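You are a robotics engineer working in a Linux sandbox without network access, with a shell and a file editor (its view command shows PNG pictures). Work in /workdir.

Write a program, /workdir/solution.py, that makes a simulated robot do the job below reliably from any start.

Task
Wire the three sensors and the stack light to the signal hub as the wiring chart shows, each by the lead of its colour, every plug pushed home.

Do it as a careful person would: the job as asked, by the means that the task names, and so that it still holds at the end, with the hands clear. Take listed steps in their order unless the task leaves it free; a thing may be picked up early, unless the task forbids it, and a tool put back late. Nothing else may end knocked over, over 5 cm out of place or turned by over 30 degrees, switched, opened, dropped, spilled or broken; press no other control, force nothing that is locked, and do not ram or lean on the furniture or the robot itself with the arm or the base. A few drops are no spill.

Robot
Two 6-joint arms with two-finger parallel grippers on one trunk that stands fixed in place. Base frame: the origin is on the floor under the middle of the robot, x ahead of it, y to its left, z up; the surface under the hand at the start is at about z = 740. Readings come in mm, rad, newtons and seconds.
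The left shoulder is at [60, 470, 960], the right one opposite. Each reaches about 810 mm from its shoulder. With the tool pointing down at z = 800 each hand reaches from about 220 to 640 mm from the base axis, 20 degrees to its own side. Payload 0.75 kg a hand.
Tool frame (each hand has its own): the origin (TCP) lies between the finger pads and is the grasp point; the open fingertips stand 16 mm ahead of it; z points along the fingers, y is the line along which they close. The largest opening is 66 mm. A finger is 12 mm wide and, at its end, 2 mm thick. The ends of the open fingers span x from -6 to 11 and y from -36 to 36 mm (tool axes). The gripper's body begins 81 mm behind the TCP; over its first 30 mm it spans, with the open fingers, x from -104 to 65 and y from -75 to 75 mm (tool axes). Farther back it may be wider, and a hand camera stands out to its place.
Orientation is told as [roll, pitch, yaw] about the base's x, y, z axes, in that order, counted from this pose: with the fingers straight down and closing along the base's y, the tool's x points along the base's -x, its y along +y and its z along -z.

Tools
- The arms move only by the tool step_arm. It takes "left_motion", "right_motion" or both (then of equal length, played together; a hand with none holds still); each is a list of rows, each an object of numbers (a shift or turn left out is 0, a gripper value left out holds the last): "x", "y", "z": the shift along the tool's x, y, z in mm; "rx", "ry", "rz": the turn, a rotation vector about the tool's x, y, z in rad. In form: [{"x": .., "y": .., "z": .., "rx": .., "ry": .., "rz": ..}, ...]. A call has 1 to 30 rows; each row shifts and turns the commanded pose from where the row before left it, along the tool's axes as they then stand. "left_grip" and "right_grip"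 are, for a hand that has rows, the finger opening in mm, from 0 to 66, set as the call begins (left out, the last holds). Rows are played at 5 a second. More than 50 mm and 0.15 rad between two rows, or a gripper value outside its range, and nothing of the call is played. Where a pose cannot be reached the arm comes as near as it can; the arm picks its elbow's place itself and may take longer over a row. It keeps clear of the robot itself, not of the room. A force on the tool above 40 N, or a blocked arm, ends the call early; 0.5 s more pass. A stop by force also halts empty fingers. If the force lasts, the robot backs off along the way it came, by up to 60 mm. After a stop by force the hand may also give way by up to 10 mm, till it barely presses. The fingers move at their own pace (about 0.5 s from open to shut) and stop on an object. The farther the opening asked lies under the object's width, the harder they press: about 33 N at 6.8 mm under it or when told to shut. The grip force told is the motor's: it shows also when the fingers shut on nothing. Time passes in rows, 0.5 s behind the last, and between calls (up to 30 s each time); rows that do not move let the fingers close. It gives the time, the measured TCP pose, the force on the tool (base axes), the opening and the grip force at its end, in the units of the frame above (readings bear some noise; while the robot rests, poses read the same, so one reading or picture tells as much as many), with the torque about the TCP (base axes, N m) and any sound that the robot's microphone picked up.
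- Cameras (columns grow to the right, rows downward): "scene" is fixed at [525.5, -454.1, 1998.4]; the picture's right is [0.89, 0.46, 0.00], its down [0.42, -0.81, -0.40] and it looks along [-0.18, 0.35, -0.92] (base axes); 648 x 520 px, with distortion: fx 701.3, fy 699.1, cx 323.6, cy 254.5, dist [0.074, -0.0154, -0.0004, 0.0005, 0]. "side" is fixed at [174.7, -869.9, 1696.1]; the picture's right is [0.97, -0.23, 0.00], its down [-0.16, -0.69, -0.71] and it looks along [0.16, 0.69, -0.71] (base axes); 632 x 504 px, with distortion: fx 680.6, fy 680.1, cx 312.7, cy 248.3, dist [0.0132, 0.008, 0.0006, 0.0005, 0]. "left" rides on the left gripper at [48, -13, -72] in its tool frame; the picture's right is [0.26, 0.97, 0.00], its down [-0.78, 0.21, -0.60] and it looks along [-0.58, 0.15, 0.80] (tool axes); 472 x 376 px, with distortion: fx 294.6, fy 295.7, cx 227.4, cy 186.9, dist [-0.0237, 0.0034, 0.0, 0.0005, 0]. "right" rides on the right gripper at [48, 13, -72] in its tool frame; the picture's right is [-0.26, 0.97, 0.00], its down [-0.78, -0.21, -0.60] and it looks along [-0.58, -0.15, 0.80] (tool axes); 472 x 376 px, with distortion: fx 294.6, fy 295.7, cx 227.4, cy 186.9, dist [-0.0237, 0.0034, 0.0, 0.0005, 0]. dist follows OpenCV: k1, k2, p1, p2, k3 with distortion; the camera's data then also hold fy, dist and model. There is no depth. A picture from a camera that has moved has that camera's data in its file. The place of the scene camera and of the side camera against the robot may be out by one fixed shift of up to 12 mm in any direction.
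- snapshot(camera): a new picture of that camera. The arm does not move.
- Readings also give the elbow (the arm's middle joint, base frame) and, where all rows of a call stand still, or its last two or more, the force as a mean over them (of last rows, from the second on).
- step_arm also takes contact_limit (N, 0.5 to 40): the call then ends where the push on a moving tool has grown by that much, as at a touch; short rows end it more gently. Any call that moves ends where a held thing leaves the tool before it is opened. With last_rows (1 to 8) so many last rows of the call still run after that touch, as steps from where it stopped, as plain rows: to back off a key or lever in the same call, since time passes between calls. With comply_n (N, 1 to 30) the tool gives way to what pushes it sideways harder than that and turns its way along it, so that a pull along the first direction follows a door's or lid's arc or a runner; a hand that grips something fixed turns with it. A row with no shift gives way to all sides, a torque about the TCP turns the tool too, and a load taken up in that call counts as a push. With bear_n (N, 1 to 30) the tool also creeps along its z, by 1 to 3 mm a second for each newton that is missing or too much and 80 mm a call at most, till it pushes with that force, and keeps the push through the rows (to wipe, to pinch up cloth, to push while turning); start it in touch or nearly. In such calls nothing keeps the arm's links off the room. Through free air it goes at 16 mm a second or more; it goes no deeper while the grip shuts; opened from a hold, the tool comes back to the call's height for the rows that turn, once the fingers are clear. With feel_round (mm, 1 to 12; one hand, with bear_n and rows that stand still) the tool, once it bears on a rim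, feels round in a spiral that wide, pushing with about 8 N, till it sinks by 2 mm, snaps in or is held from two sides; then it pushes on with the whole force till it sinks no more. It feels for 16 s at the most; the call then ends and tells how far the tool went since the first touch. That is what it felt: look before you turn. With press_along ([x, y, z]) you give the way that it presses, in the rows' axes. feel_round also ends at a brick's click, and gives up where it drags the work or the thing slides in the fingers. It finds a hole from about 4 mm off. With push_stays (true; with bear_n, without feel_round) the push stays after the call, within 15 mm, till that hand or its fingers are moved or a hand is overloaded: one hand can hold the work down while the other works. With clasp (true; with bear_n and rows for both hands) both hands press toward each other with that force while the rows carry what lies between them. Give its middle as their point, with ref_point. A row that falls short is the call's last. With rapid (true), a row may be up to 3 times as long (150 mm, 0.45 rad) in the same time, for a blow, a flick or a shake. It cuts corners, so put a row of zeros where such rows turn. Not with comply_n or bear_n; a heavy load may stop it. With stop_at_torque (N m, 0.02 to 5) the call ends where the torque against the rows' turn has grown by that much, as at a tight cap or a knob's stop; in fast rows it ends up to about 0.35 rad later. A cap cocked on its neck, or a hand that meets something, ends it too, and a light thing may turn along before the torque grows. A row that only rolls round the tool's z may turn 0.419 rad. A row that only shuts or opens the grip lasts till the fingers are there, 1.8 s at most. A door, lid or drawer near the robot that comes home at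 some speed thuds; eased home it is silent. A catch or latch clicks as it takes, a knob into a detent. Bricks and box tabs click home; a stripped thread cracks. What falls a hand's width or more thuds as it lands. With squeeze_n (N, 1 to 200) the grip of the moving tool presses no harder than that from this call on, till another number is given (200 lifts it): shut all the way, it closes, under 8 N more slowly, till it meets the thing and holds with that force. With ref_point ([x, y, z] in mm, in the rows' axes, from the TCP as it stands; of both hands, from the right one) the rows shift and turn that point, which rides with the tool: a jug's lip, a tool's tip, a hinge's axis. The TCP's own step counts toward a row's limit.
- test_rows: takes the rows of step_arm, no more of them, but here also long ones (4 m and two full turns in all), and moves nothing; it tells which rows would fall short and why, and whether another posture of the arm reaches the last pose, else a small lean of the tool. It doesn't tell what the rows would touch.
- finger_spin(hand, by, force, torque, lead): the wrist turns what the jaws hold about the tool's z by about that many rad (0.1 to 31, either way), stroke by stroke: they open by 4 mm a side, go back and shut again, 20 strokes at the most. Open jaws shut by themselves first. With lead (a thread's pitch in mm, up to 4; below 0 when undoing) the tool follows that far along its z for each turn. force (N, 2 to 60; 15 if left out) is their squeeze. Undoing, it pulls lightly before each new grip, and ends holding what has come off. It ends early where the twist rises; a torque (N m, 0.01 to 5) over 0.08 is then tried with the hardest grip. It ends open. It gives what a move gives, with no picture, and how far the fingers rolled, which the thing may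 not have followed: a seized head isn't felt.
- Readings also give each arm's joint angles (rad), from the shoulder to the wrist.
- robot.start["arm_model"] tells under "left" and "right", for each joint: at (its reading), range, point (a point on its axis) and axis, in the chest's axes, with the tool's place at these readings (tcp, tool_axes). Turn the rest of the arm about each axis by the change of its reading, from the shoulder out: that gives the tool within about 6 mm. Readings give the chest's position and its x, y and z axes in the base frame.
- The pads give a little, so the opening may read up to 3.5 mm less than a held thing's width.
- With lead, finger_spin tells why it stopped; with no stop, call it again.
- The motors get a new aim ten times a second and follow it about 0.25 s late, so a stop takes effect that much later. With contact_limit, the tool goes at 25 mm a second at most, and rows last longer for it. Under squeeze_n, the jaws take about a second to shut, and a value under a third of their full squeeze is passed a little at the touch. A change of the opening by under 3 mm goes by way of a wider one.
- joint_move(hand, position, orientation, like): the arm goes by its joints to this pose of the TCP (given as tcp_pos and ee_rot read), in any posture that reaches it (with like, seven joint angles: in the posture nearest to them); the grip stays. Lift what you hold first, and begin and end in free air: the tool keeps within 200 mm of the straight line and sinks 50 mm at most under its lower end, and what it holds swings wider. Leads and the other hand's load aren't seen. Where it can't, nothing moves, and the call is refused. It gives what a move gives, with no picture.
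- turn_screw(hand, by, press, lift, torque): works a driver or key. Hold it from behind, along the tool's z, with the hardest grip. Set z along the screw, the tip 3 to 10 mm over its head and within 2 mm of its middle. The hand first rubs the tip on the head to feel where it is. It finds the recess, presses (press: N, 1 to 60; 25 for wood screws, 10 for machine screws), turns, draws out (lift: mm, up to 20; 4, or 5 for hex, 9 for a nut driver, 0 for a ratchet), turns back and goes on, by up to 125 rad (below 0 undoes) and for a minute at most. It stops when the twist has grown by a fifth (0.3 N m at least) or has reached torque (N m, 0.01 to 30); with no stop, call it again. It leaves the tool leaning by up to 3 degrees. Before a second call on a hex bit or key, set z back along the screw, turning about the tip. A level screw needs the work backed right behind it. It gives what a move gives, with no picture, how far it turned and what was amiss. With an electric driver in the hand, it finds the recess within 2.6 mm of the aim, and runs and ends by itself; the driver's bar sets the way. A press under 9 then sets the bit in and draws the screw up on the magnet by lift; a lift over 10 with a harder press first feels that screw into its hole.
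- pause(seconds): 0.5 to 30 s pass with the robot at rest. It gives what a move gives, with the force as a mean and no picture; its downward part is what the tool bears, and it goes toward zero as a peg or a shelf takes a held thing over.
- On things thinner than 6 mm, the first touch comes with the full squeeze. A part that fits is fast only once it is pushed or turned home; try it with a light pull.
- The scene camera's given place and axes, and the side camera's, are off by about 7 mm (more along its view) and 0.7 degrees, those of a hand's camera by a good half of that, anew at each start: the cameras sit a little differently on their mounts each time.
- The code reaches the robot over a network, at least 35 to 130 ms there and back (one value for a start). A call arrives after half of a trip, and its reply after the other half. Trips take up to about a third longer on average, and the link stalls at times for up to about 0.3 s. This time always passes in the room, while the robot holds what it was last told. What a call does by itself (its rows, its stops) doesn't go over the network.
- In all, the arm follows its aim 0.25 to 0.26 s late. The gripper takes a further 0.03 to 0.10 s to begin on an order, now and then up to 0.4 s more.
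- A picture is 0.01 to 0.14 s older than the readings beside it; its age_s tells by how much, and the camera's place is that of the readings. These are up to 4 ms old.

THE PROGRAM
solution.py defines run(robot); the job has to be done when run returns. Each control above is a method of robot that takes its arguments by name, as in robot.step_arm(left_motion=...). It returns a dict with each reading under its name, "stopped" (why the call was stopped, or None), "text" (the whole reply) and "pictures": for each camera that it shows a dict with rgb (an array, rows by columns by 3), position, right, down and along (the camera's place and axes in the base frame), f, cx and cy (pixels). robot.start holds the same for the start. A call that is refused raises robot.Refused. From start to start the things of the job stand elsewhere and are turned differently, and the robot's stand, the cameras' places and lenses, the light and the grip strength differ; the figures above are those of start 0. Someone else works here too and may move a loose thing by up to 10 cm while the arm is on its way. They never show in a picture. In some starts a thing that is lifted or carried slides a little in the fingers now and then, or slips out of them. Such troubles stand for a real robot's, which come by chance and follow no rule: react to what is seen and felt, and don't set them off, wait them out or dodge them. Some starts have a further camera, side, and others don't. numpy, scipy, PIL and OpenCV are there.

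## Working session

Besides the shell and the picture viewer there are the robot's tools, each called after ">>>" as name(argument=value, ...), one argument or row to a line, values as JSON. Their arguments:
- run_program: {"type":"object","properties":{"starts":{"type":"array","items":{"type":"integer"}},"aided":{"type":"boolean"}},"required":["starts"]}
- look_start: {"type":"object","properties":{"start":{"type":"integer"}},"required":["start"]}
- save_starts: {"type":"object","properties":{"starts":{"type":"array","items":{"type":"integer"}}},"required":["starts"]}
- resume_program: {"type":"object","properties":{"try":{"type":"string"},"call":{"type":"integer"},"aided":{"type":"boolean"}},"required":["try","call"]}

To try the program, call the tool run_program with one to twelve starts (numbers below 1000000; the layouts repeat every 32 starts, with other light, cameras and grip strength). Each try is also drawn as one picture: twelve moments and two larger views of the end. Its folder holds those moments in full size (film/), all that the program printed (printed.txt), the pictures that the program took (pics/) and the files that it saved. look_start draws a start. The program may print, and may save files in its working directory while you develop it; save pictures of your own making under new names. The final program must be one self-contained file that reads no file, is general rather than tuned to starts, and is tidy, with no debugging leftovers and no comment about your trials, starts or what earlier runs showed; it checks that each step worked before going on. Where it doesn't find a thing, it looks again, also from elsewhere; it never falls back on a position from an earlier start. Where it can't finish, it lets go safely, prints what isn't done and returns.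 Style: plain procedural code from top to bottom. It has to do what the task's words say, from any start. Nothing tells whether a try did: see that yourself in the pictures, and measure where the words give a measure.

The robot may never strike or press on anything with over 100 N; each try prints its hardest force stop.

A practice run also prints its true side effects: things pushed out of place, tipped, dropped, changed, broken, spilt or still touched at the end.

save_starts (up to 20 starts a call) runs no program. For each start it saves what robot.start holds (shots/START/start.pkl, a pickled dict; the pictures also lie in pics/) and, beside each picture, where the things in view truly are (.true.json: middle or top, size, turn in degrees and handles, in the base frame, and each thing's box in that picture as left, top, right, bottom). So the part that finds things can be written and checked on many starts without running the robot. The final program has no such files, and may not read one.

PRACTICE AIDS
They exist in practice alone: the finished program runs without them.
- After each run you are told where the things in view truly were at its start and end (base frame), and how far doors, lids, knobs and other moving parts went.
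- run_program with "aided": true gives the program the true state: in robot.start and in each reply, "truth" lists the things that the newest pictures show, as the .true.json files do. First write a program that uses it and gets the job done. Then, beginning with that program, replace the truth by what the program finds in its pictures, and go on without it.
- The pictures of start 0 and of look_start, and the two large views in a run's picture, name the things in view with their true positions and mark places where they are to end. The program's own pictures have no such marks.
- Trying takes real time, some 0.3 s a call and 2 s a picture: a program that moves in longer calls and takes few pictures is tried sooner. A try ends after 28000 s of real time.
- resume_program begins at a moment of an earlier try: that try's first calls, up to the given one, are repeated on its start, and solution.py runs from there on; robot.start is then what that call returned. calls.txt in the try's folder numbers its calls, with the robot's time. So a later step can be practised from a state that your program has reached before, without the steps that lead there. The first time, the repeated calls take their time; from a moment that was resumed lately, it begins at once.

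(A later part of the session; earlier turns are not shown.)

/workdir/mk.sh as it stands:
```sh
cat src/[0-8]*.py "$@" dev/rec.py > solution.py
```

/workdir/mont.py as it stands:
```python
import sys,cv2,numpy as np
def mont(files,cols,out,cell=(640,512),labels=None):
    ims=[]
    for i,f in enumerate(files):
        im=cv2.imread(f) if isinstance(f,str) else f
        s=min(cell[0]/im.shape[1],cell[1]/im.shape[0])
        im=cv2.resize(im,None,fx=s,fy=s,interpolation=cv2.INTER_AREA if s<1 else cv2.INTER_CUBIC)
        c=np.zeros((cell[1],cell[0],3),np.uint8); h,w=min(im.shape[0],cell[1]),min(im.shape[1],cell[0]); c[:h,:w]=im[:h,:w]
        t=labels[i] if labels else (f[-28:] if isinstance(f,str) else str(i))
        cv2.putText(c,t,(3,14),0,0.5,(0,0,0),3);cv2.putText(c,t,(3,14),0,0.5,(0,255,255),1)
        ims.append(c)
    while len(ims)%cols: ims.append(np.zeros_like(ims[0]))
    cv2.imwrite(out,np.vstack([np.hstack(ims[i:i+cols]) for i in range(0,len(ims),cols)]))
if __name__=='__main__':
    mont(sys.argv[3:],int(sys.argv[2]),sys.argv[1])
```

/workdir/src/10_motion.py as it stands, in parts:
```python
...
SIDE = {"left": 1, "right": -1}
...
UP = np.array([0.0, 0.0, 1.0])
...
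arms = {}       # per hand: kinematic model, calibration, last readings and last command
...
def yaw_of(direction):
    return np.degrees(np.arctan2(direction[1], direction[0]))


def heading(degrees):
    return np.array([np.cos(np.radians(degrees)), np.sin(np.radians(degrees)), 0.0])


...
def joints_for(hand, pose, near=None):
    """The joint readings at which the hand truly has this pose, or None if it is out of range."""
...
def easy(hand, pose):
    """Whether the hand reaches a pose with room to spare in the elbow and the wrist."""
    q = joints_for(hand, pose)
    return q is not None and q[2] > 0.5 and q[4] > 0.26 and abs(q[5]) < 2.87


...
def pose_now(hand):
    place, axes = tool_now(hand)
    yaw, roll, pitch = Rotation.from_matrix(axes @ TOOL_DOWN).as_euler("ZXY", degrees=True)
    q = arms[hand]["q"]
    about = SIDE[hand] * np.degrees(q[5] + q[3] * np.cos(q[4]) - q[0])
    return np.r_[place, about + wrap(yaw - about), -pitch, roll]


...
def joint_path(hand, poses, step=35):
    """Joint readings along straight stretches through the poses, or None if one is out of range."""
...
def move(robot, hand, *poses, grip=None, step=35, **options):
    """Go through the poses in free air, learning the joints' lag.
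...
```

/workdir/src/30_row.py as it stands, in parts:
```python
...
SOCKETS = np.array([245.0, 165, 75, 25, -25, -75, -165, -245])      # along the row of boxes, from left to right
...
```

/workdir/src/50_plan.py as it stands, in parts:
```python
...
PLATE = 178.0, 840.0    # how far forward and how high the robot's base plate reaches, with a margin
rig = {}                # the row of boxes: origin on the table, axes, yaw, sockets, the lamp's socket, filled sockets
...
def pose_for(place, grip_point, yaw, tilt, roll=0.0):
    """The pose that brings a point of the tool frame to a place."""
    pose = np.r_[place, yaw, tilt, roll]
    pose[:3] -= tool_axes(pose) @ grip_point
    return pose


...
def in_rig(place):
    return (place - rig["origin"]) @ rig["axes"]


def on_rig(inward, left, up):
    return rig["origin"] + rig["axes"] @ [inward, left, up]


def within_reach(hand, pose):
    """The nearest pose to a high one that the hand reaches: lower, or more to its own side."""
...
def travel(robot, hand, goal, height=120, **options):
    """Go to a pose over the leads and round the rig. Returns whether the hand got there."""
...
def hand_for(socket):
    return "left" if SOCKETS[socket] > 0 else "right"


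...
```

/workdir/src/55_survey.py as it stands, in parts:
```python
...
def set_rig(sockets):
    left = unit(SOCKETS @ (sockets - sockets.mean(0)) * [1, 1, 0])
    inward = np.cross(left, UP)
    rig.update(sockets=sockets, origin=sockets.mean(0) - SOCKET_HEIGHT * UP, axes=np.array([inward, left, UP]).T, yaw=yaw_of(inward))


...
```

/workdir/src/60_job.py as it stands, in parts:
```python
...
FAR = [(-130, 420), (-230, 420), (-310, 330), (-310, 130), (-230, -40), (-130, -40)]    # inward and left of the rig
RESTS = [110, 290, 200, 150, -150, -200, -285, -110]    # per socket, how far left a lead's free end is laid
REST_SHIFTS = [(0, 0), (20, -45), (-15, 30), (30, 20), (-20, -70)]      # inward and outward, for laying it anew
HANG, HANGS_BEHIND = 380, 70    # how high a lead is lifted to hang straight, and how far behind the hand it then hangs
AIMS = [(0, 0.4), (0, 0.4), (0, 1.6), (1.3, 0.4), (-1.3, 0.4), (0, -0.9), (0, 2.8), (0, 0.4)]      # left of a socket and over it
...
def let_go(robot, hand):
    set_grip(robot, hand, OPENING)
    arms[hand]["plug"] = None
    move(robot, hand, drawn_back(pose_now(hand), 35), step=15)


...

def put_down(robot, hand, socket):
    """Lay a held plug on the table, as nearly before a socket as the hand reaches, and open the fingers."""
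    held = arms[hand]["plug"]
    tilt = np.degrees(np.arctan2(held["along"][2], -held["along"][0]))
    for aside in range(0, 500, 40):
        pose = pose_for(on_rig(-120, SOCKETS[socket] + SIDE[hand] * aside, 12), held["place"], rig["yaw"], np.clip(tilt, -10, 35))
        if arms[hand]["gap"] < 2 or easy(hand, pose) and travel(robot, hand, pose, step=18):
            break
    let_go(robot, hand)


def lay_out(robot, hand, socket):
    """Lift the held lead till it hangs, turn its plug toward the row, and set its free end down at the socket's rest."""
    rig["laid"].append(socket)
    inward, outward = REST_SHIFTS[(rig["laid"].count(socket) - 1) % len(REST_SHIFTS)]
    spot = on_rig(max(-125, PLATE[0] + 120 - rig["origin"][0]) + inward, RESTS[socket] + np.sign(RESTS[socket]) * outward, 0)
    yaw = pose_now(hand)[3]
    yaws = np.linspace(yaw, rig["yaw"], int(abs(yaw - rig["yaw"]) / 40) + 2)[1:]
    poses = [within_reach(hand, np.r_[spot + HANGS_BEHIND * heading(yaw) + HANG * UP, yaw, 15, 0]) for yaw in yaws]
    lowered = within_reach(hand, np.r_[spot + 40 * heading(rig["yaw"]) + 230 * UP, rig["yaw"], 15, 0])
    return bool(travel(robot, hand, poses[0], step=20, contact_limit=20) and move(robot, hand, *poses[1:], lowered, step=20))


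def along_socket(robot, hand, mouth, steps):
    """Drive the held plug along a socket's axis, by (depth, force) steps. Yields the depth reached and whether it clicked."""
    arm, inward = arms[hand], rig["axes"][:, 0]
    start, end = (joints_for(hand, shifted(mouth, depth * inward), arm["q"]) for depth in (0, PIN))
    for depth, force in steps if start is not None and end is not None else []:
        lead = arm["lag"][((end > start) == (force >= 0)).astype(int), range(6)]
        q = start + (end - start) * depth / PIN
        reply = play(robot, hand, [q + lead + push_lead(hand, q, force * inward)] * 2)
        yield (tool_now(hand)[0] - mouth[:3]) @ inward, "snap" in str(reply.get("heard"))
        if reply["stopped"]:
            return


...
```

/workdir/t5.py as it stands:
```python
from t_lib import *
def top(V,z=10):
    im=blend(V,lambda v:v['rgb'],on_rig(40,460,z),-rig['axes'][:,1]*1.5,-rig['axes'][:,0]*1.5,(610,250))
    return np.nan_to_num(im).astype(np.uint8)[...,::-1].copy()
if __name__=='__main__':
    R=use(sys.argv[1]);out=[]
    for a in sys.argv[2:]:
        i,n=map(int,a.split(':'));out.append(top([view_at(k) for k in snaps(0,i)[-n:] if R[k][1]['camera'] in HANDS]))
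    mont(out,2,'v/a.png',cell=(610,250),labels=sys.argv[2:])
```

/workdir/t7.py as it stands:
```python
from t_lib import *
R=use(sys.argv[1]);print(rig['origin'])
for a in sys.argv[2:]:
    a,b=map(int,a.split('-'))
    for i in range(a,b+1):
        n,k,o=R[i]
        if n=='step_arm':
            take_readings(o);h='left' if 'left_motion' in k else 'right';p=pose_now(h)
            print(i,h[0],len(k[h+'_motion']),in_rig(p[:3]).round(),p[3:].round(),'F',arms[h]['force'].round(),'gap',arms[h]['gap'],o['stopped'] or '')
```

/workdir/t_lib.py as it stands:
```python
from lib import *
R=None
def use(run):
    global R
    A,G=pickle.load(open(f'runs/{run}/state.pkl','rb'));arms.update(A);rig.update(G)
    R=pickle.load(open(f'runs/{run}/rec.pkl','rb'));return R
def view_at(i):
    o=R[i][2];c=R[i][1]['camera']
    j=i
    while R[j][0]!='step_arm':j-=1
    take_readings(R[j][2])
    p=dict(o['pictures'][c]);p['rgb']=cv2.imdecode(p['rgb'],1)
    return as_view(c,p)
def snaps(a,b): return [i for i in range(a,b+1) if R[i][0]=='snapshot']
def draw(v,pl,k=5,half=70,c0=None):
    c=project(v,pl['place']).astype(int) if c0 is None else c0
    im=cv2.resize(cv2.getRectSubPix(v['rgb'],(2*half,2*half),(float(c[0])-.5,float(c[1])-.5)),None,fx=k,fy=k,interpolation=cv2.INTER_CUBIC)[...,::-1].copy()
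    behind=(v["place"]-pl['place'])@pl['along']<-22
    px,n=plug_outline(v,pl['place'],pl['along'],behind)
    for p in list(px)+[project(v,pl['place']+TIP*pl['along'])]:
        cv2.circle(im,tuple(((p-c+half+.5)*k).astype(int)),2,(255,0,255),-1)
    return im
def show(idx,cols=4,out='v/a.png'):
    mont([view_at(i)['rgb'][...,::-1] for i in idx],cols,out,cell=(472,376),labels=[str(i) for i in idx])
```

View /workdir/v/a.png

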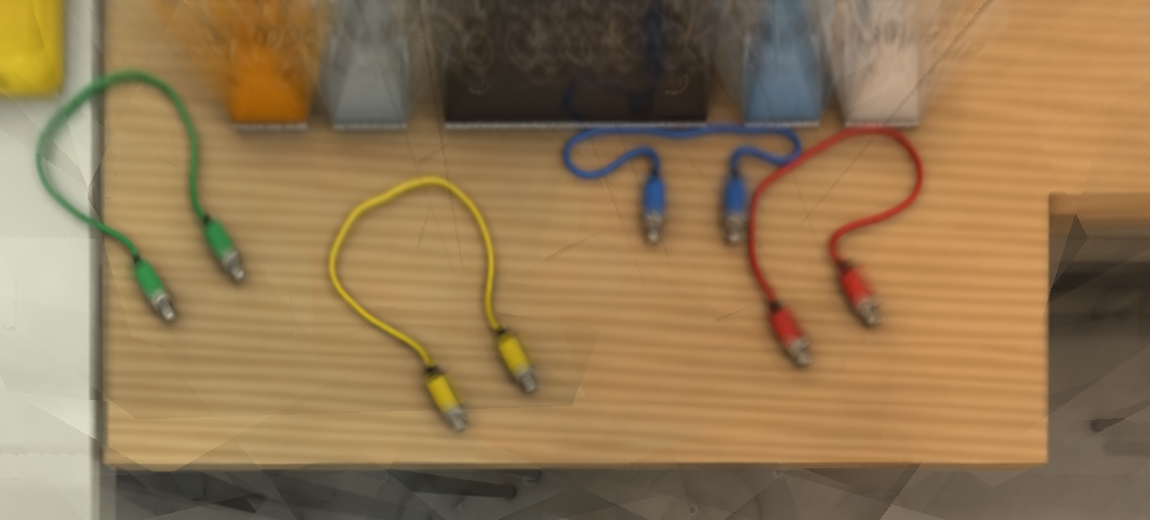

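```bash
cd /workdir && python3 t7.py 017_start432 235-250; python3 t5.py 017_start432 234:6 297:24 350:12 426:24
```

```text
[556.76  -5.61 738.97]
235 r 30 [-80. -61.  99.] [179. -10.  -0.] F [2. 1. 3.] gap 25.5 
237 r 8 [-73. -61.  41.] [179. -10.   0.] F [-9. -9.  3.] gap 25.5 
239 r 5 [-67. -62.  18.] [179. -10.   0.] F [-10.  -9.   2.] gap 25.5 
240 r 5 [-65. -61.  17.] [178. -10.  -0.] F [1. 2. 2.] gap 13.5 
241 r 3 [-67. -61.  33.] [178. -10.  -0.] F [ 4.  3. -4.] gap 13.5 
243 r 22 [-180.  -94.  354.] [142.  15.   0.] F [-1. -0. -5.] gap 13.5 
244 r 30 [ -60. -107.  303.] [23. 15.  0.] F [7. 6. 1.] gap 13.5 
245 r 13 [ -82. -112.  228.] [-1. 15. -0.] F [10. 10.  2.] gap 13.5 
246 r 23 [-119. -323.   26.] [-0. -9.  1.] F [-0.  1.  3.] gap 13.5 
247 r 3 [-119. -323.   25.] [ -0. -10.   1.] F [-3. -0.  1.] gap 26.2 
248 r 5 [-116. -324.   59.] [ -0. -10.   1.] F [ 1. -0. -6.] gap 26.5 
249 r 10 [-228. -302.  243.] [-1. -7.  0.] F [ 7.  4. -0.] gap 66.2 
```

View /workdir/v/a.png

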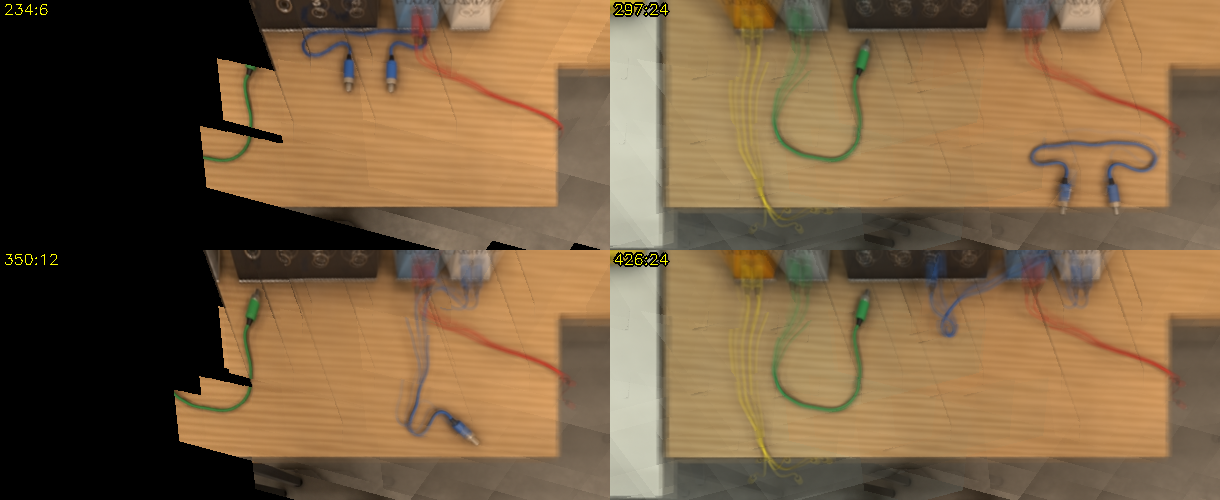

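```bash
cd /workdir && python3 - <<'E'
import re
p='src/60_job.py';s=open(p).read()
s=s.replace("RESTS = [110, 290, 200, 150, -150, -200, -285, -110]","RESTS = [110, 275, 200, 150, -150, -200, -270, -110]")
s=s.replace("REST_SHIFTS = [(0, 0), (20, -45), (-15, 30), (30, 20), (-20, -70)]      # inward and outward, for laying it anew\nHANG, HANGS_BEHIND = 380, 70    # how high a lead is lifted to hang straight, and how far behind the hand it then hangs",
"LAYINGS = [(0, 0, 385), (20, -45, 440), (-10, 15, 470), (30, -20, 410), (-15, -70, 450)]    # inward, outward and lift, in turn\nHANGS_BEHIND = 70       # how far behind the hand a lifted lead hangs")
old=s[s.index("def put_down"):s.index("def along_socket")]
new='''def put_down(robot, hand, socket):
    """Lay a held plug on the table, as nearly before a socket as the hand reaches, and open the fingers."""
    held = arms[hand]["plug"]
    tilt = np.clip(np.degrees(np.arctan2(held["along"][2], -held["along"][0])), -10, 35)
    for aside, inward in product(range(0, 500, 40), (-120, -140, -160)):
        spot = on_rig(inward, np.clip(SOCKETS[socket], -215, 215) + SIDE[hand] * aside, 12)
        pose = pose_for(spot, held["place"], rig["yaw"], tilt)
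        if arms[hand]["gap"] < 2 or easy(hand, pose) and travel(robot, hand, pose, step=18):
            break
    let_go(robot, hand)


def hanging_pose(hand, spot, yaw, height):
    """The pose from which a held lead hangs over a spot. The hand leans away from its shoulder to reach that high."""
    outward = np.radians(yaw_of(spot - arms[hand]["point"][1]) - yaw)
    for lean in range(0, 41, 8):
        tilt, roll = lean * np.cos(outward), lean * np.sin(outward)
        pose = np.r_[spot + (HANGS_BEHIND - tilt / 2) * heading(yaw) + (height + tilt) * UP, yaw, 15 + tilt, roll]
        if easy(hand, pose):
            return pose
    return within_reach(hand, pose)


def lay_out(robot, hand, socket):
    """Lift the held lead till it hangs, turn its plug toward the row, and set its free end down at the socket's rest."""
    inward, outward, height = LAYINGS[rig["laid"].count(socket) % len(LAYINGS)]
    rig["laid"].append(socket)
    spot = on_rig(max(-125, PLATE[0] + 120 - rig["origin"][0]) + inward, RESTS[socket] + np.sign(RESTS[socket]) * outward, 0)
    yaw = pose_now(hand)[3]
    poses = [hanging_pose(hand, spot, yaw, height) for yaw in np.linspace(yaw, rig["yaw"], int(abs(yaw - rig["yaw"]) / 40) + 2)[1:]]
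    poses += [hanging_pose(hand, spot - back * rig["axes"][:, 0], rig["yaw"], lower) for back, lower in ((0, 385), (35, 330), (30, 230))]
    return bool(travel(robot, hand, poses[0], step=20, contact_limit=20) and move(robot, hand, *poses[1:], step=20))


'''
s=s.replace(old,new)
open(p,'w').write(s)
E
cat lib.py; cat > t12.py <<'E'
from t_lib import *
R=use('017_start432')
o0=rig['origin'].copy()
import itertools
bad=0;n=0
for fx,fy,ry in ((560,0,0),(570,30,8),(570,-30,-8),(500,0,0),(410,0,0),(410,20,-8)):
  set_rig(np.array([fx,fy,785.])+np.outer(SOCKETS,heading(ry+90)));rig['filled']={}
  for socket in (0,1,6,7):
    hand=hand_for(socket)
    for k in range(3):
      for y0 in (-200,-150,0,90,170):
        y0=y0*SIDE[hand]
        inward,outward,height=LAYINGS[k]
        spot = on_rig(max(-125, PLATE[0] + 120 - rig["origin"][0]) + inward, RESTS[socket] + np.sign(RESTS[socket]) * outward, 0)
        poses = [hanging_pose(hand, spot, yaw, height) for yaw in np.linspace(y0, rig["yaw"], int(abs(y0 - rig["yaw"]) / 40) + 2)[1:]]
        poses += [hanging_pose(hand, spot - back * rig["axes"][:, 0], rig["yaw"], lower) for back, lower in ((0, 385), (35, 330), (30, 230))]
        q=joints_for(hand,poses[0])
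        ok=q is not None
        if ok:
            arms[hand]['q']=q; ok=joint_path(hand,poses[1:],20) is not None
        n+=1
        low=min(in_rig(p[:3])[2]-(p[4]-15) for p in poses[:-3])-height
        if not ok or low<-1: bad+=1;print(fx,fy,socket,k,y0,ok,round(low),[(round(p[3]),round(p[4]),round(p[5])) for p in poses])
print(bad,n)
E
python3 t12.py | cut -c1-220 | tail -70
```

```text
import pickle,time,sys,glob
exec(''.join(open(f).read() for f in sorted(glob.glob('src/*.py'))))
from mont import mont
np.set_printoptions(precision=2,suppress=True,linewidth=170)
def load(s):
    A,V=pickle.load(open(f'v/cal{s}.pkl','rb'));arms.update(A)
    for v in V:v.pop('free',None)
    return V
def replay(R,cmd0=None):
  X=[]
  for n,k,o in R[1:]:
    if n!='step_arm':continue
    take_readings(o)
    for h in HANDS:
      if h+'_motion' in k:
        q=arms[h]['command']
        for r in k[h+'_motion']:
          p,a=forward(h,q)[:2];q=inverse(h,p+a@[r['x'],r['y'],r['z']],a@turn([r['rx'],r['ry'],r['rz']]),q)
        arms[h]['command']=q;p,a,ja,jp=forward(h,arms[h]['q']);J=np.c_[np.cross(ja,p-jp)/1000,ja]
        X.append((h,q,arms[h]['q'].copy(),J@np.r_[o[h+'_ft_force'],o[h+'_torque']],J,o))
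  return X
560 0 7 1 -170 True -50 [(-136, -25, -1), (-102, -12, 17), (-68, 2, 29), (-34, 22, 39), (0, 43, 29), (0, 37, 23), (0, 26, 12), (0, 15, 0)]
570 30 7 1 200 True -25 [(162, -3, -36), (123, 23, -39), (85, 46, -25), (46, 55, -1), (8, 47, 24), (8, 47, 24), (8, 33, 15), (8, 21, 5)]
570 30 7 1 150 True -25 [(114, 29, -37), (79, 48, -22), (44, 55, 1), (8, 47, 24), (8, 47, 24), (8, 33, 15), (8, 21, 5)]
570 30 7 1 0 True -25 [(8, 47, 24), (8, 47, 24), (8, 33, 15), (8, 21, 5)]
570 30 7 1 -90 True -25 [(-57, 6, 39), (-25, 29, 38), (8, 47, 24), (8, 47, 24), (8, 33, 15), (8, 21, 5)]
570 30 7 1 -170 True -25 [(-134, -25, 0), (-99, -11, 19), (-63, 2, 38), (-28, 27, 38), (8, 47, 24), (8, 47, 24), (8, 33, 15), (8, 21, 5)]
570 -30 0 1 -200 True -25 [(-162, -3, 36), (-123, 23, 39), (-85, 46, 25), (-46, 55, 1), (-8, 47, -24), (-8, 47, -24), (-8, 34, -15), (-8, 21, -5)]
570 -30 0 1 -150 True -25 [(-114, 29, 37), (-79, 48, 22), (-44, 55, -1), (-8, 47, -24), (-8, 47, -24), (-8, 34, -15), (-8, 21, -5)]
570 -30 0 1 0 True -25 [(-8, 47, -24), (-8, 47, -24), (-8, 34, -15), (-8, 21, -5)]
570 -30 0 1 90 True -25 [(57, 6, -39), (25, 29, -38), (-8, 47, -24), (-8, 47, -24), (-8, 34, -15), (-8, 21, -5)]
570 -30 0 1 170 True -25 [(134, -25, 0), (99, -11, -19), (63, 2, -38), (28, 27, -38), (-8, 47, -24), (-8, 47, -24), (-8, 34, -15), (-8, 21, -5)]
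570 -30 7 0 -170 True -75 [(-138, -25, -1), (-105, 8, 4), (-73, 11, 7), (-40, 17, 16), (-8, 25, 12), (-8, 25, 12), (-8, 15, 0), (-8, 15, 0)]
570 -30 7 1 -170 True -75 [(-138, -25, -1), (-105, -6, 12), (-73, 0, 28), (-40, 18, 32), (-8, 39, 32), (-8, 34, 25), (-8, 24, 13), (-8, 15, 0)]
500 0 0 1 170 True -50 [(136, -25, 4), (102, -6, -11), (68, 4, -21), (34, 18, -32), (0, 35, -25), (0, 25, -12), (0, 15, 0), (0, 15, 0)]
500 0 7 0 -170 True -75 [(-136, -25, -3), (-102, 8, 4), (-68, 15, 0), (-34, 16, 8), (0, 20, 6), (0, 20, 6), (0, 15, 0), (0, 15, 0)]
410 0 0 0 170 True -75 [(136, -24, 9), (102, 15, 0), (68, 15, 0), (34, 15, 0), (0, 15, 0), (0, 15, 0), (0, 15, 0), (0, 15, 0)]
410 0 0 1 170 True -125 [(136, -24, 9), (102, 0, -6), (68, 6, -13), (34, 15, -16), (0, 24, -13), (0, 19, -7), (0, 15, 0), (0, 15, 0)]
410 0 7 0 -170 True -25 [(-136, -24, -9), (-102, 15, 0), (-68, 15, 0), (-34, 15, 0), (0, 15, 0), (0, 15, 0), (0, 15, 0), (0, 15, 0)]
410 0 7 1 -170 True -75 [(-136, -24, -9), (-102, 0, 6), (-68, 6, 13), (-34, 15, 16), (0, 24, 13), (0, 19, 7), (0, 15, 0), (0, 15, 0)]
410 0 7 2 -170 True -50 [(-136, -24, -9), (-102, 0, 6), (-68, 10, 7), (-34, 15, 8), (0, 19, 7), (0, 15, 0), (0, 15, 0), (0, 15, 0)]
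410 20 0 1 170 True -50 [(134, -25, 6), (99, 1, -7), (63, 11, -7), (28, 16, -8), (-8, 26, -12), (-8, 15, 0), (-8, 15, 0), (-8, 15, 0)]
410 20 6 1 -170 True -75 [(-138, -25, -6), (-105, 8, 3), (-73, 15, 0), (-40, 15, 0), (-8, 15, 0), (-8, 15, 0), (-8, 15, 0), (-8, 15, 0)]
410 20 6 2 -170 False 0 [(-138, -25, -5), (-105, 8, 3), (-73, 15, 0), (-40, 15, 0), (-8, 15, 0), (-8, 15, 0), (-8, 15, 0), (-8, 15, 0)]
410 20 7 0 -170 True -125 [(-138, -23, -12), (-105, 15, 0), (-73, 15, 0), (-40, 15, 0), (-8, 15, 0), (-8, 15, 0), (-8, 15, 0), (-8, 15, 0)]
410 20 7 1 -170 True -50 [(-138, -23, -12), (-105, 0, 4), (-73, 4, 12), (-40, 11, 24), (-8, 24, 22), (-8, 21, 15), (-8, 15, 0), (-8, 15, 0)]
410 20 7 2 -170 False -50 [(-138, -23, -13), (-105, -1, 4), (-73, 4, 12), (-40, 12, 16), (-8, 21, 15), (-8, 15, 0), (-8, 15, 0), (-8, 15, 0)]
26 360
```

```bash
cd /workdir && python3 - <<'E'
p='src/60_job.py';s=open(p).read()
old=s[s.index("    for lean in range(0, 41, 8):"):s.index("def lay_out")]
new='''    for lean, lower in sorted(product(range(0, 41, 8), range(0, 200, 20)), key=sum):
        tilt, roll = lean * np.cos(outward), lean * np.sin(outward)
        pose = np.r_[spot + (HANGS_BEHIND - tilt / 2) * heading(yaw) + (height + tilt - lower) * UP, yaw, 15 + tilt, roll]
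        if easy(hand, pose):
            break
    return pose


'''
s=s.replace(old,new)
open(p,'w').write(s)
E
sed -i 's/low=min(in_rig(p\[:3\])\[2\]-(p\[4\]-15) for p in poses\[:-3\])-height/low=min(in_rig(p[:3])[2]-(p[4]-15) for p in poses[-4:-3])-height/' t12.py; python3 t12.py | cut -c1-220 | tail -40
```

```text
570 30 7 1 0 True -40 [(8, 47, 24), (8, 47, 24), (8, 33, 15), (8, 21, 5)]
570 30 7 1 -90 True -40 [(-57, 6, 39), (-25, 29, 38), (8, 47, 24), (8, 47, 24), (8, 33, 15), (8, 21, 5)]
570 30 7 1 -170 False -40 [(-134, -25, 0), (-99, -11, 19), (-63, 2, 38), (-28, 27, 38), (8, 47, 24), (8, 47, 24), (8, 33, 15), (8, 21, 5)]
570 30 7 2 -170 False 0 [(-134, -25, 2), (-99, -10, 20), (-63, 6, 31), (-28, 29, 38), (8, 48, 23), (8, 35, 14), (8, 21, 5), (8, 15, 0)]
570 -30 0 0 170 False 0 [(134, -25, -2), (99, 2, -10), (63, 8, -23), (28, 23, -23), (-8, 35, -14), (-8, 35, -14), (-8, 21, -5), (-8, 15, 0)]
570 -30 0 1 -200 True -40 [(-162, -3, 36), (-123, 23, 39), (-85, 46, 25), (-46, 55, 1), (-8, 47, -24), (-8, 47, -24), (-8, 34, -15), (-8, 21, -5)]
570 -30 0 1 -150 True -40 [(-114, 29, 37), (-79, 48, 22), (-44, 55, -1), (-8, 47, -24), (-8, 47, -24), (-8, 34, -15), (-8, 21, -5)]
570 -30 0 1 0 True -40 [(-8, 47, -24), (-8, 47, -24), (-8, 34, -15), (-8, 21, -5)]
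570 -30 0 1 90 True -40 [(57, 6, -39), (25, 29, -38), (-8, 47, -24), (-8, 47, -24), (-8, 34, -15), (-8, 21, -5)]
570 -30 0 1 170 False -40 [(134, -25, 0), (99, -11, -19), (63, 2, -38), (28, 27, -38), (-8, 47, -24), (-8, 47, -24), (-8, 34, -15), (-8, 21, -5)]
570 -30 0 2 170 False 0 [(134, -25, -2), (99, -10, -20), (63, 6, -31), (28, 29, -38), (-8, 48, -22), (-8, 35, -13), (-8, 21, -5), (-8, 15, 0)]
570 -30 7 0 -170 False 0 [(-138, -25, -1), (-105, 8, 4), (-73, 11, 7), (-40, 17, 16), (-8, 25, 12), (-8, 25, 12), (-8, 15, 0), (-8, 15, 0)]
570 -30 7 1 -170 False 0 [(-138, -25, -1), (-105, -6, 12), (-73, 0, 28), (-40, 18, 32), (-8, 39, 32), (-8, 34, 25), (-8, 24, 13), (-8, 15, 0)]
570 -30 7 2 -170 False 0 [(-138, -25, 0), (-105, -5, 13), (-73, 5, 22), (-40, 18, 24), (-8, 35, 25), (-8, 20, 6), (-8, 15, 0), (-8, 15, 0)]
500 0 0 0 170 False 0 [(136, -25, 3), (102, 8, -4), (68, 15, 0), (34, 16, -8), (0, 20, -6), (0, 20, -6), (0, 15, 0), (0, 15, 0)]
500 0 0 1 170 False 0 [(136, -25, 4), (102, -6, -11), (68, 4, -21), (34, 18, -32), (0, 35, -25), (0, 25, -12), (0, 15, 0), (0, 15, 0)]
500 0 0 2 170 False 0 [(136, -25, 3), (102, 1, -8), (68, 8, -14), (34, 17, -16), (0, 31, -18), (0, 15, 0), (0, 15, 0), (0, 15, 0)]
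500 0 7 0 -170 False 0 [(-136, -25, -3), (-102, 8, 4), (-68, 15, 0), (-34, 16, 8), (0, 20, 6), (0, 20, 6), (0, 15, 0), (0, 15, 0)]
500 0 7 1 -170 False 0 [(-136, -25, -4), (-102, -6, 11), (-68, 4, 21), (-34, 18, 32), (0, 35, 25), (0, 25, 12), (0, 15, 0), (0, 15, 0)]
500 0 7 2 -170 False 0 [(-136, -25, -3), (-102, 1, 8), (-68, 8, 14), (-34, 18, 24), (0, 31, 18), (0, 15, 0), (0, 15, 0), (0, 15, 0)]
410 0 0 0 170 False 0 [(136, -24, 9), (102, 15, 0), (68, 15, 0), (34, 15, 0), (0, 15, 0), (0, 15, 0), (0, 15, 0), (0, 15, 0)]
410 0 0 1 170 False 0 [(136, -24, 9), (102, 0, -6), (68, 6, -13), (34, 15, -16), (0, 24, -13), (0, 19, -7), (0, 15, 0), (0, 15, 0)]
410 0 0 2 170 False 0 [(136, -24, 9), (102, 0, -6), (68, 10, -7), (34, 15, -8), (0, 19, -7), (0, 15, 0), (0, 15, 0), (0, 15, 0)]
410 0 1 0 170 False 0 [(136, -25, -3), (102, 15, 0), (68, 15, 0), (34, 15, 0), (0, 15, 0), (0, 15, 0), (0, 15, 0), (0, 15, 0)]
410 0 1 1 170 False 0 [(136, -25, -1), (102, 8, -5), (68, 15, 0), (34, 15, 0), (0, 15, 0), (0, 15, 0), (0, 15, 0), (0, 15, 0)]
410 0 6 0 -170 False 0 [(-136, -25, 3), (-102, 15, 0), (-68, 15, 0), (-34, 15, 0), (0, 15, 0), (0, 15, 0), (0, 15, 0), (0, 15, 0)]
410 0 6 1 -170 False 0 [(-136, -25, 0), (-102, 8, 5), (-68, 15, 0), (-34, 15, 0), (0, 15, 0), (0, 15, 0), (0, 15, 0), (0, 15, 0)]
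410 0 7 0 -170 False 0 [(-136, -24, -9), (-102, 15, 0), (-68, 15, 0), (-34, 15, 0), (0, 15, 0), (0, 15, 0), (0, 15, 0), (0, 15, 0)]
410 0 7 1 -170 False 0 [(-136, -24, -9), (-102, 0, 6), (-68, 6, 13), (-34, 15, 16), (0, 24, 13), (0, 19, 7), (0, 15, 0), (0, 15, 0)]
410 0 7 2 -170 False 0 [(-136, -24, -9), (-102, 0, 6), (-68, 10, 7), (-34, 15, 8), (0, 19, 7), (0, 15, 0), (0, 15, 0), (0, 15, 0)]
410 20 0 0 170 False 0 [(134, -25, 4), (99, 15, 0), (63, 15, 0), (28, 15, 0), (-8, 15, 0), (-8, 15, 0), (-8, 15, 0), (-8, 15, 0)]
410 20 0 1 170 False 0 [(134, -25, 6), (99, 1, -7), (63, 11, -7), (28, 16, -8), (-8, 26, -12), (-8, 15, 0), (-8, 15, 0), (-8, 15, 0)]
410 20 0 2 170 False 0 [(134, -25, 4), (99, 1, -8), (63, 12, -7), (28, 17, -8), (-8, 21, -5), (-8, 15, 0), (-8, 15, 0), (-8, 15, 0)]
410 20 6 0 -170 False 0 [(-138, -25, -5), (-105, 15, 0), (-73, 15, 0), (-40, 15, 0), (-8, 15, 0), (-8, 15, 0), (-8, 15, 0), (-8, 15, 0)]
410 20 6 1 -170 False 0 [(-138, -25, -6), (-105, 8, 3), (-73, 15, 0), (-40, 15, 0), (-8, 15, 0), (-8, 15, 0), (-8, 15, 0), (-8, 15, 0)]
410 20 6 2 -170 False 0 [(-138, -25, -5), (-105, 8, 3), (-73, 15, 0), (-40, 15, 0), (-8, 15, 0), (-8, 15, 0), (-8, 15, 0), (-8, 15, 0)]
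410 20 7 0 -170 False 0 [(-138, -23, -12), (-105, 15, 0), (-73, 15, 0), (-40, 15, 0), (-8, 15, 0), (-8, 15, 0), (-8, 15, 0), (-8, 15, 0)]
410 20 7 1 -170 False 0 [(-138, -23, -12), (-105, 0, 4), (-73, 4, 12), (-40, 11, 24), (-8, 24, 22), (-8, 21, 15), (-8, 15, 0), (-8, 15, 0)]
410 20 7 2 -170 False 0 [(-138, -23, -13), (-105, -1, 4), (-73, 4, 12), (-40, 12, 16), (-8, 21, 15), (-8, 15, 0), (-8, 15, 0), (-8, 15, 0)]
51 360
```

```bash
cd /workdir && python3 - <<'E'
p='src/60_job.py';s=open(p).read()
s=s.replace('''        if easy(hand, pose):
            break
    return pose
''','''        if easy(hand, pose):
            return pose
    return None
''')
s=s.replace('''"""The pose from which a held lead hangs over a spot. The hand leans away from its shoulder to reach that high."""''','''"""The pose from which a held lead hangs over a spot, or None. The hand leans away from its shoulder to reach high."""''')
s=s.replace('''    return bool(travel(robot, hand, poses[0], step=20, contact_limit=20) and move(robot, hand, *poses[1:], step=20))
''','''    poses = [pose for pose in poses if pose is not None]
    return len(poses) > 1 and travel(robot, hand, poses[0], step=20, contact_limit=20) and move(robot, hand, *poses[1:], step=20)
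''')
open(p,'w').write(s)
E
sed -i 's/^        q=joints_for(hand,poses\[0\])/        poses=[p for p in poses if p is not None];q=joints_for(hand,poses[0])/' t12.py; python3 t12.py | cut -c1-220 | tail -12; sh mk.sh; python3 -c "import ast;ast.parse(open('solution.py').read())"
```

```text
570 30 7 1 200 True -40 [(162, -3, -36), (123, 23, -39), (85, 46, -25), (46, 55, -1), (8, 47, 24), (8, 47, 24), (8, 33, 15), (8, 21, 5)]
570 30 7 1 150 True -40 [(114, 29, -37), (79, 48, -22), (44, 55, 1), (8, 47, 24), (8, 47, 24), (8, 33, 15), (8, 21, 5)]
570 30 7 1 0 True -40 [(8, 47, 24), (8, 47, 24), (8, 33, 15), (8, 21, 5)]
570 30 7 1 -90 True -40 [(-57, 6, 39), (-25, 29, 38), (8, 47, 24), (8, 47, 24), (8, 33, 15), (8, 21, 5)]
570 30 7 1 -170 True -40 [(-99, -11, 19), (-63, 2, 38), (-28, 27, 38), (8, 47, 24), (8, 47, 24), (8, 33, 15), (8, 21, 5)]
570 -30 0 1 -200 True -40 [(-162, -3, 36), (-123, 23, 39), (-85, 46, 25), (-46, 55, 1), (-8, 47, -24), (-8, 47, -24), (-8, 34, -15), (-8, 21, -5)]
570 -30 0 1 -150 True -40 [(-114, 29, 37), (-79, 48, 22), (-44, 55, -1), (-8, 47, -24), (-8, 47, -24), (-8, 34, -15), (-8, 21, -5)]
570 -30 0 1 0 True -40 [(-8, 47, -24), (-8, 47, -24), (-8, 34, -15), (-8, 21, -5)]
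570 -30 0 1 90 True -40 [(57, 6, -39), (25, 29, -38), (-8, 47, -24), (-8, 47, -24), (-8, 34, -15), (-8, 21, -5)]
570 -30 0 1 170 True -40 [(99, -11, -19), (63, 2, -38), (28, 27, -38), (-8, 47, -24), (-8, 47, -24), (-8, 34, -15), (-8, 21, -5)]
410 20 6 2 -170 False 0 [(-105, 8, 3), (-73, 15, 0), (-40, 15, 0), (-8, 15, 0), (-8, 15, 0), (-8, 15, 0), (-8, 15, 0)]
11 360
```

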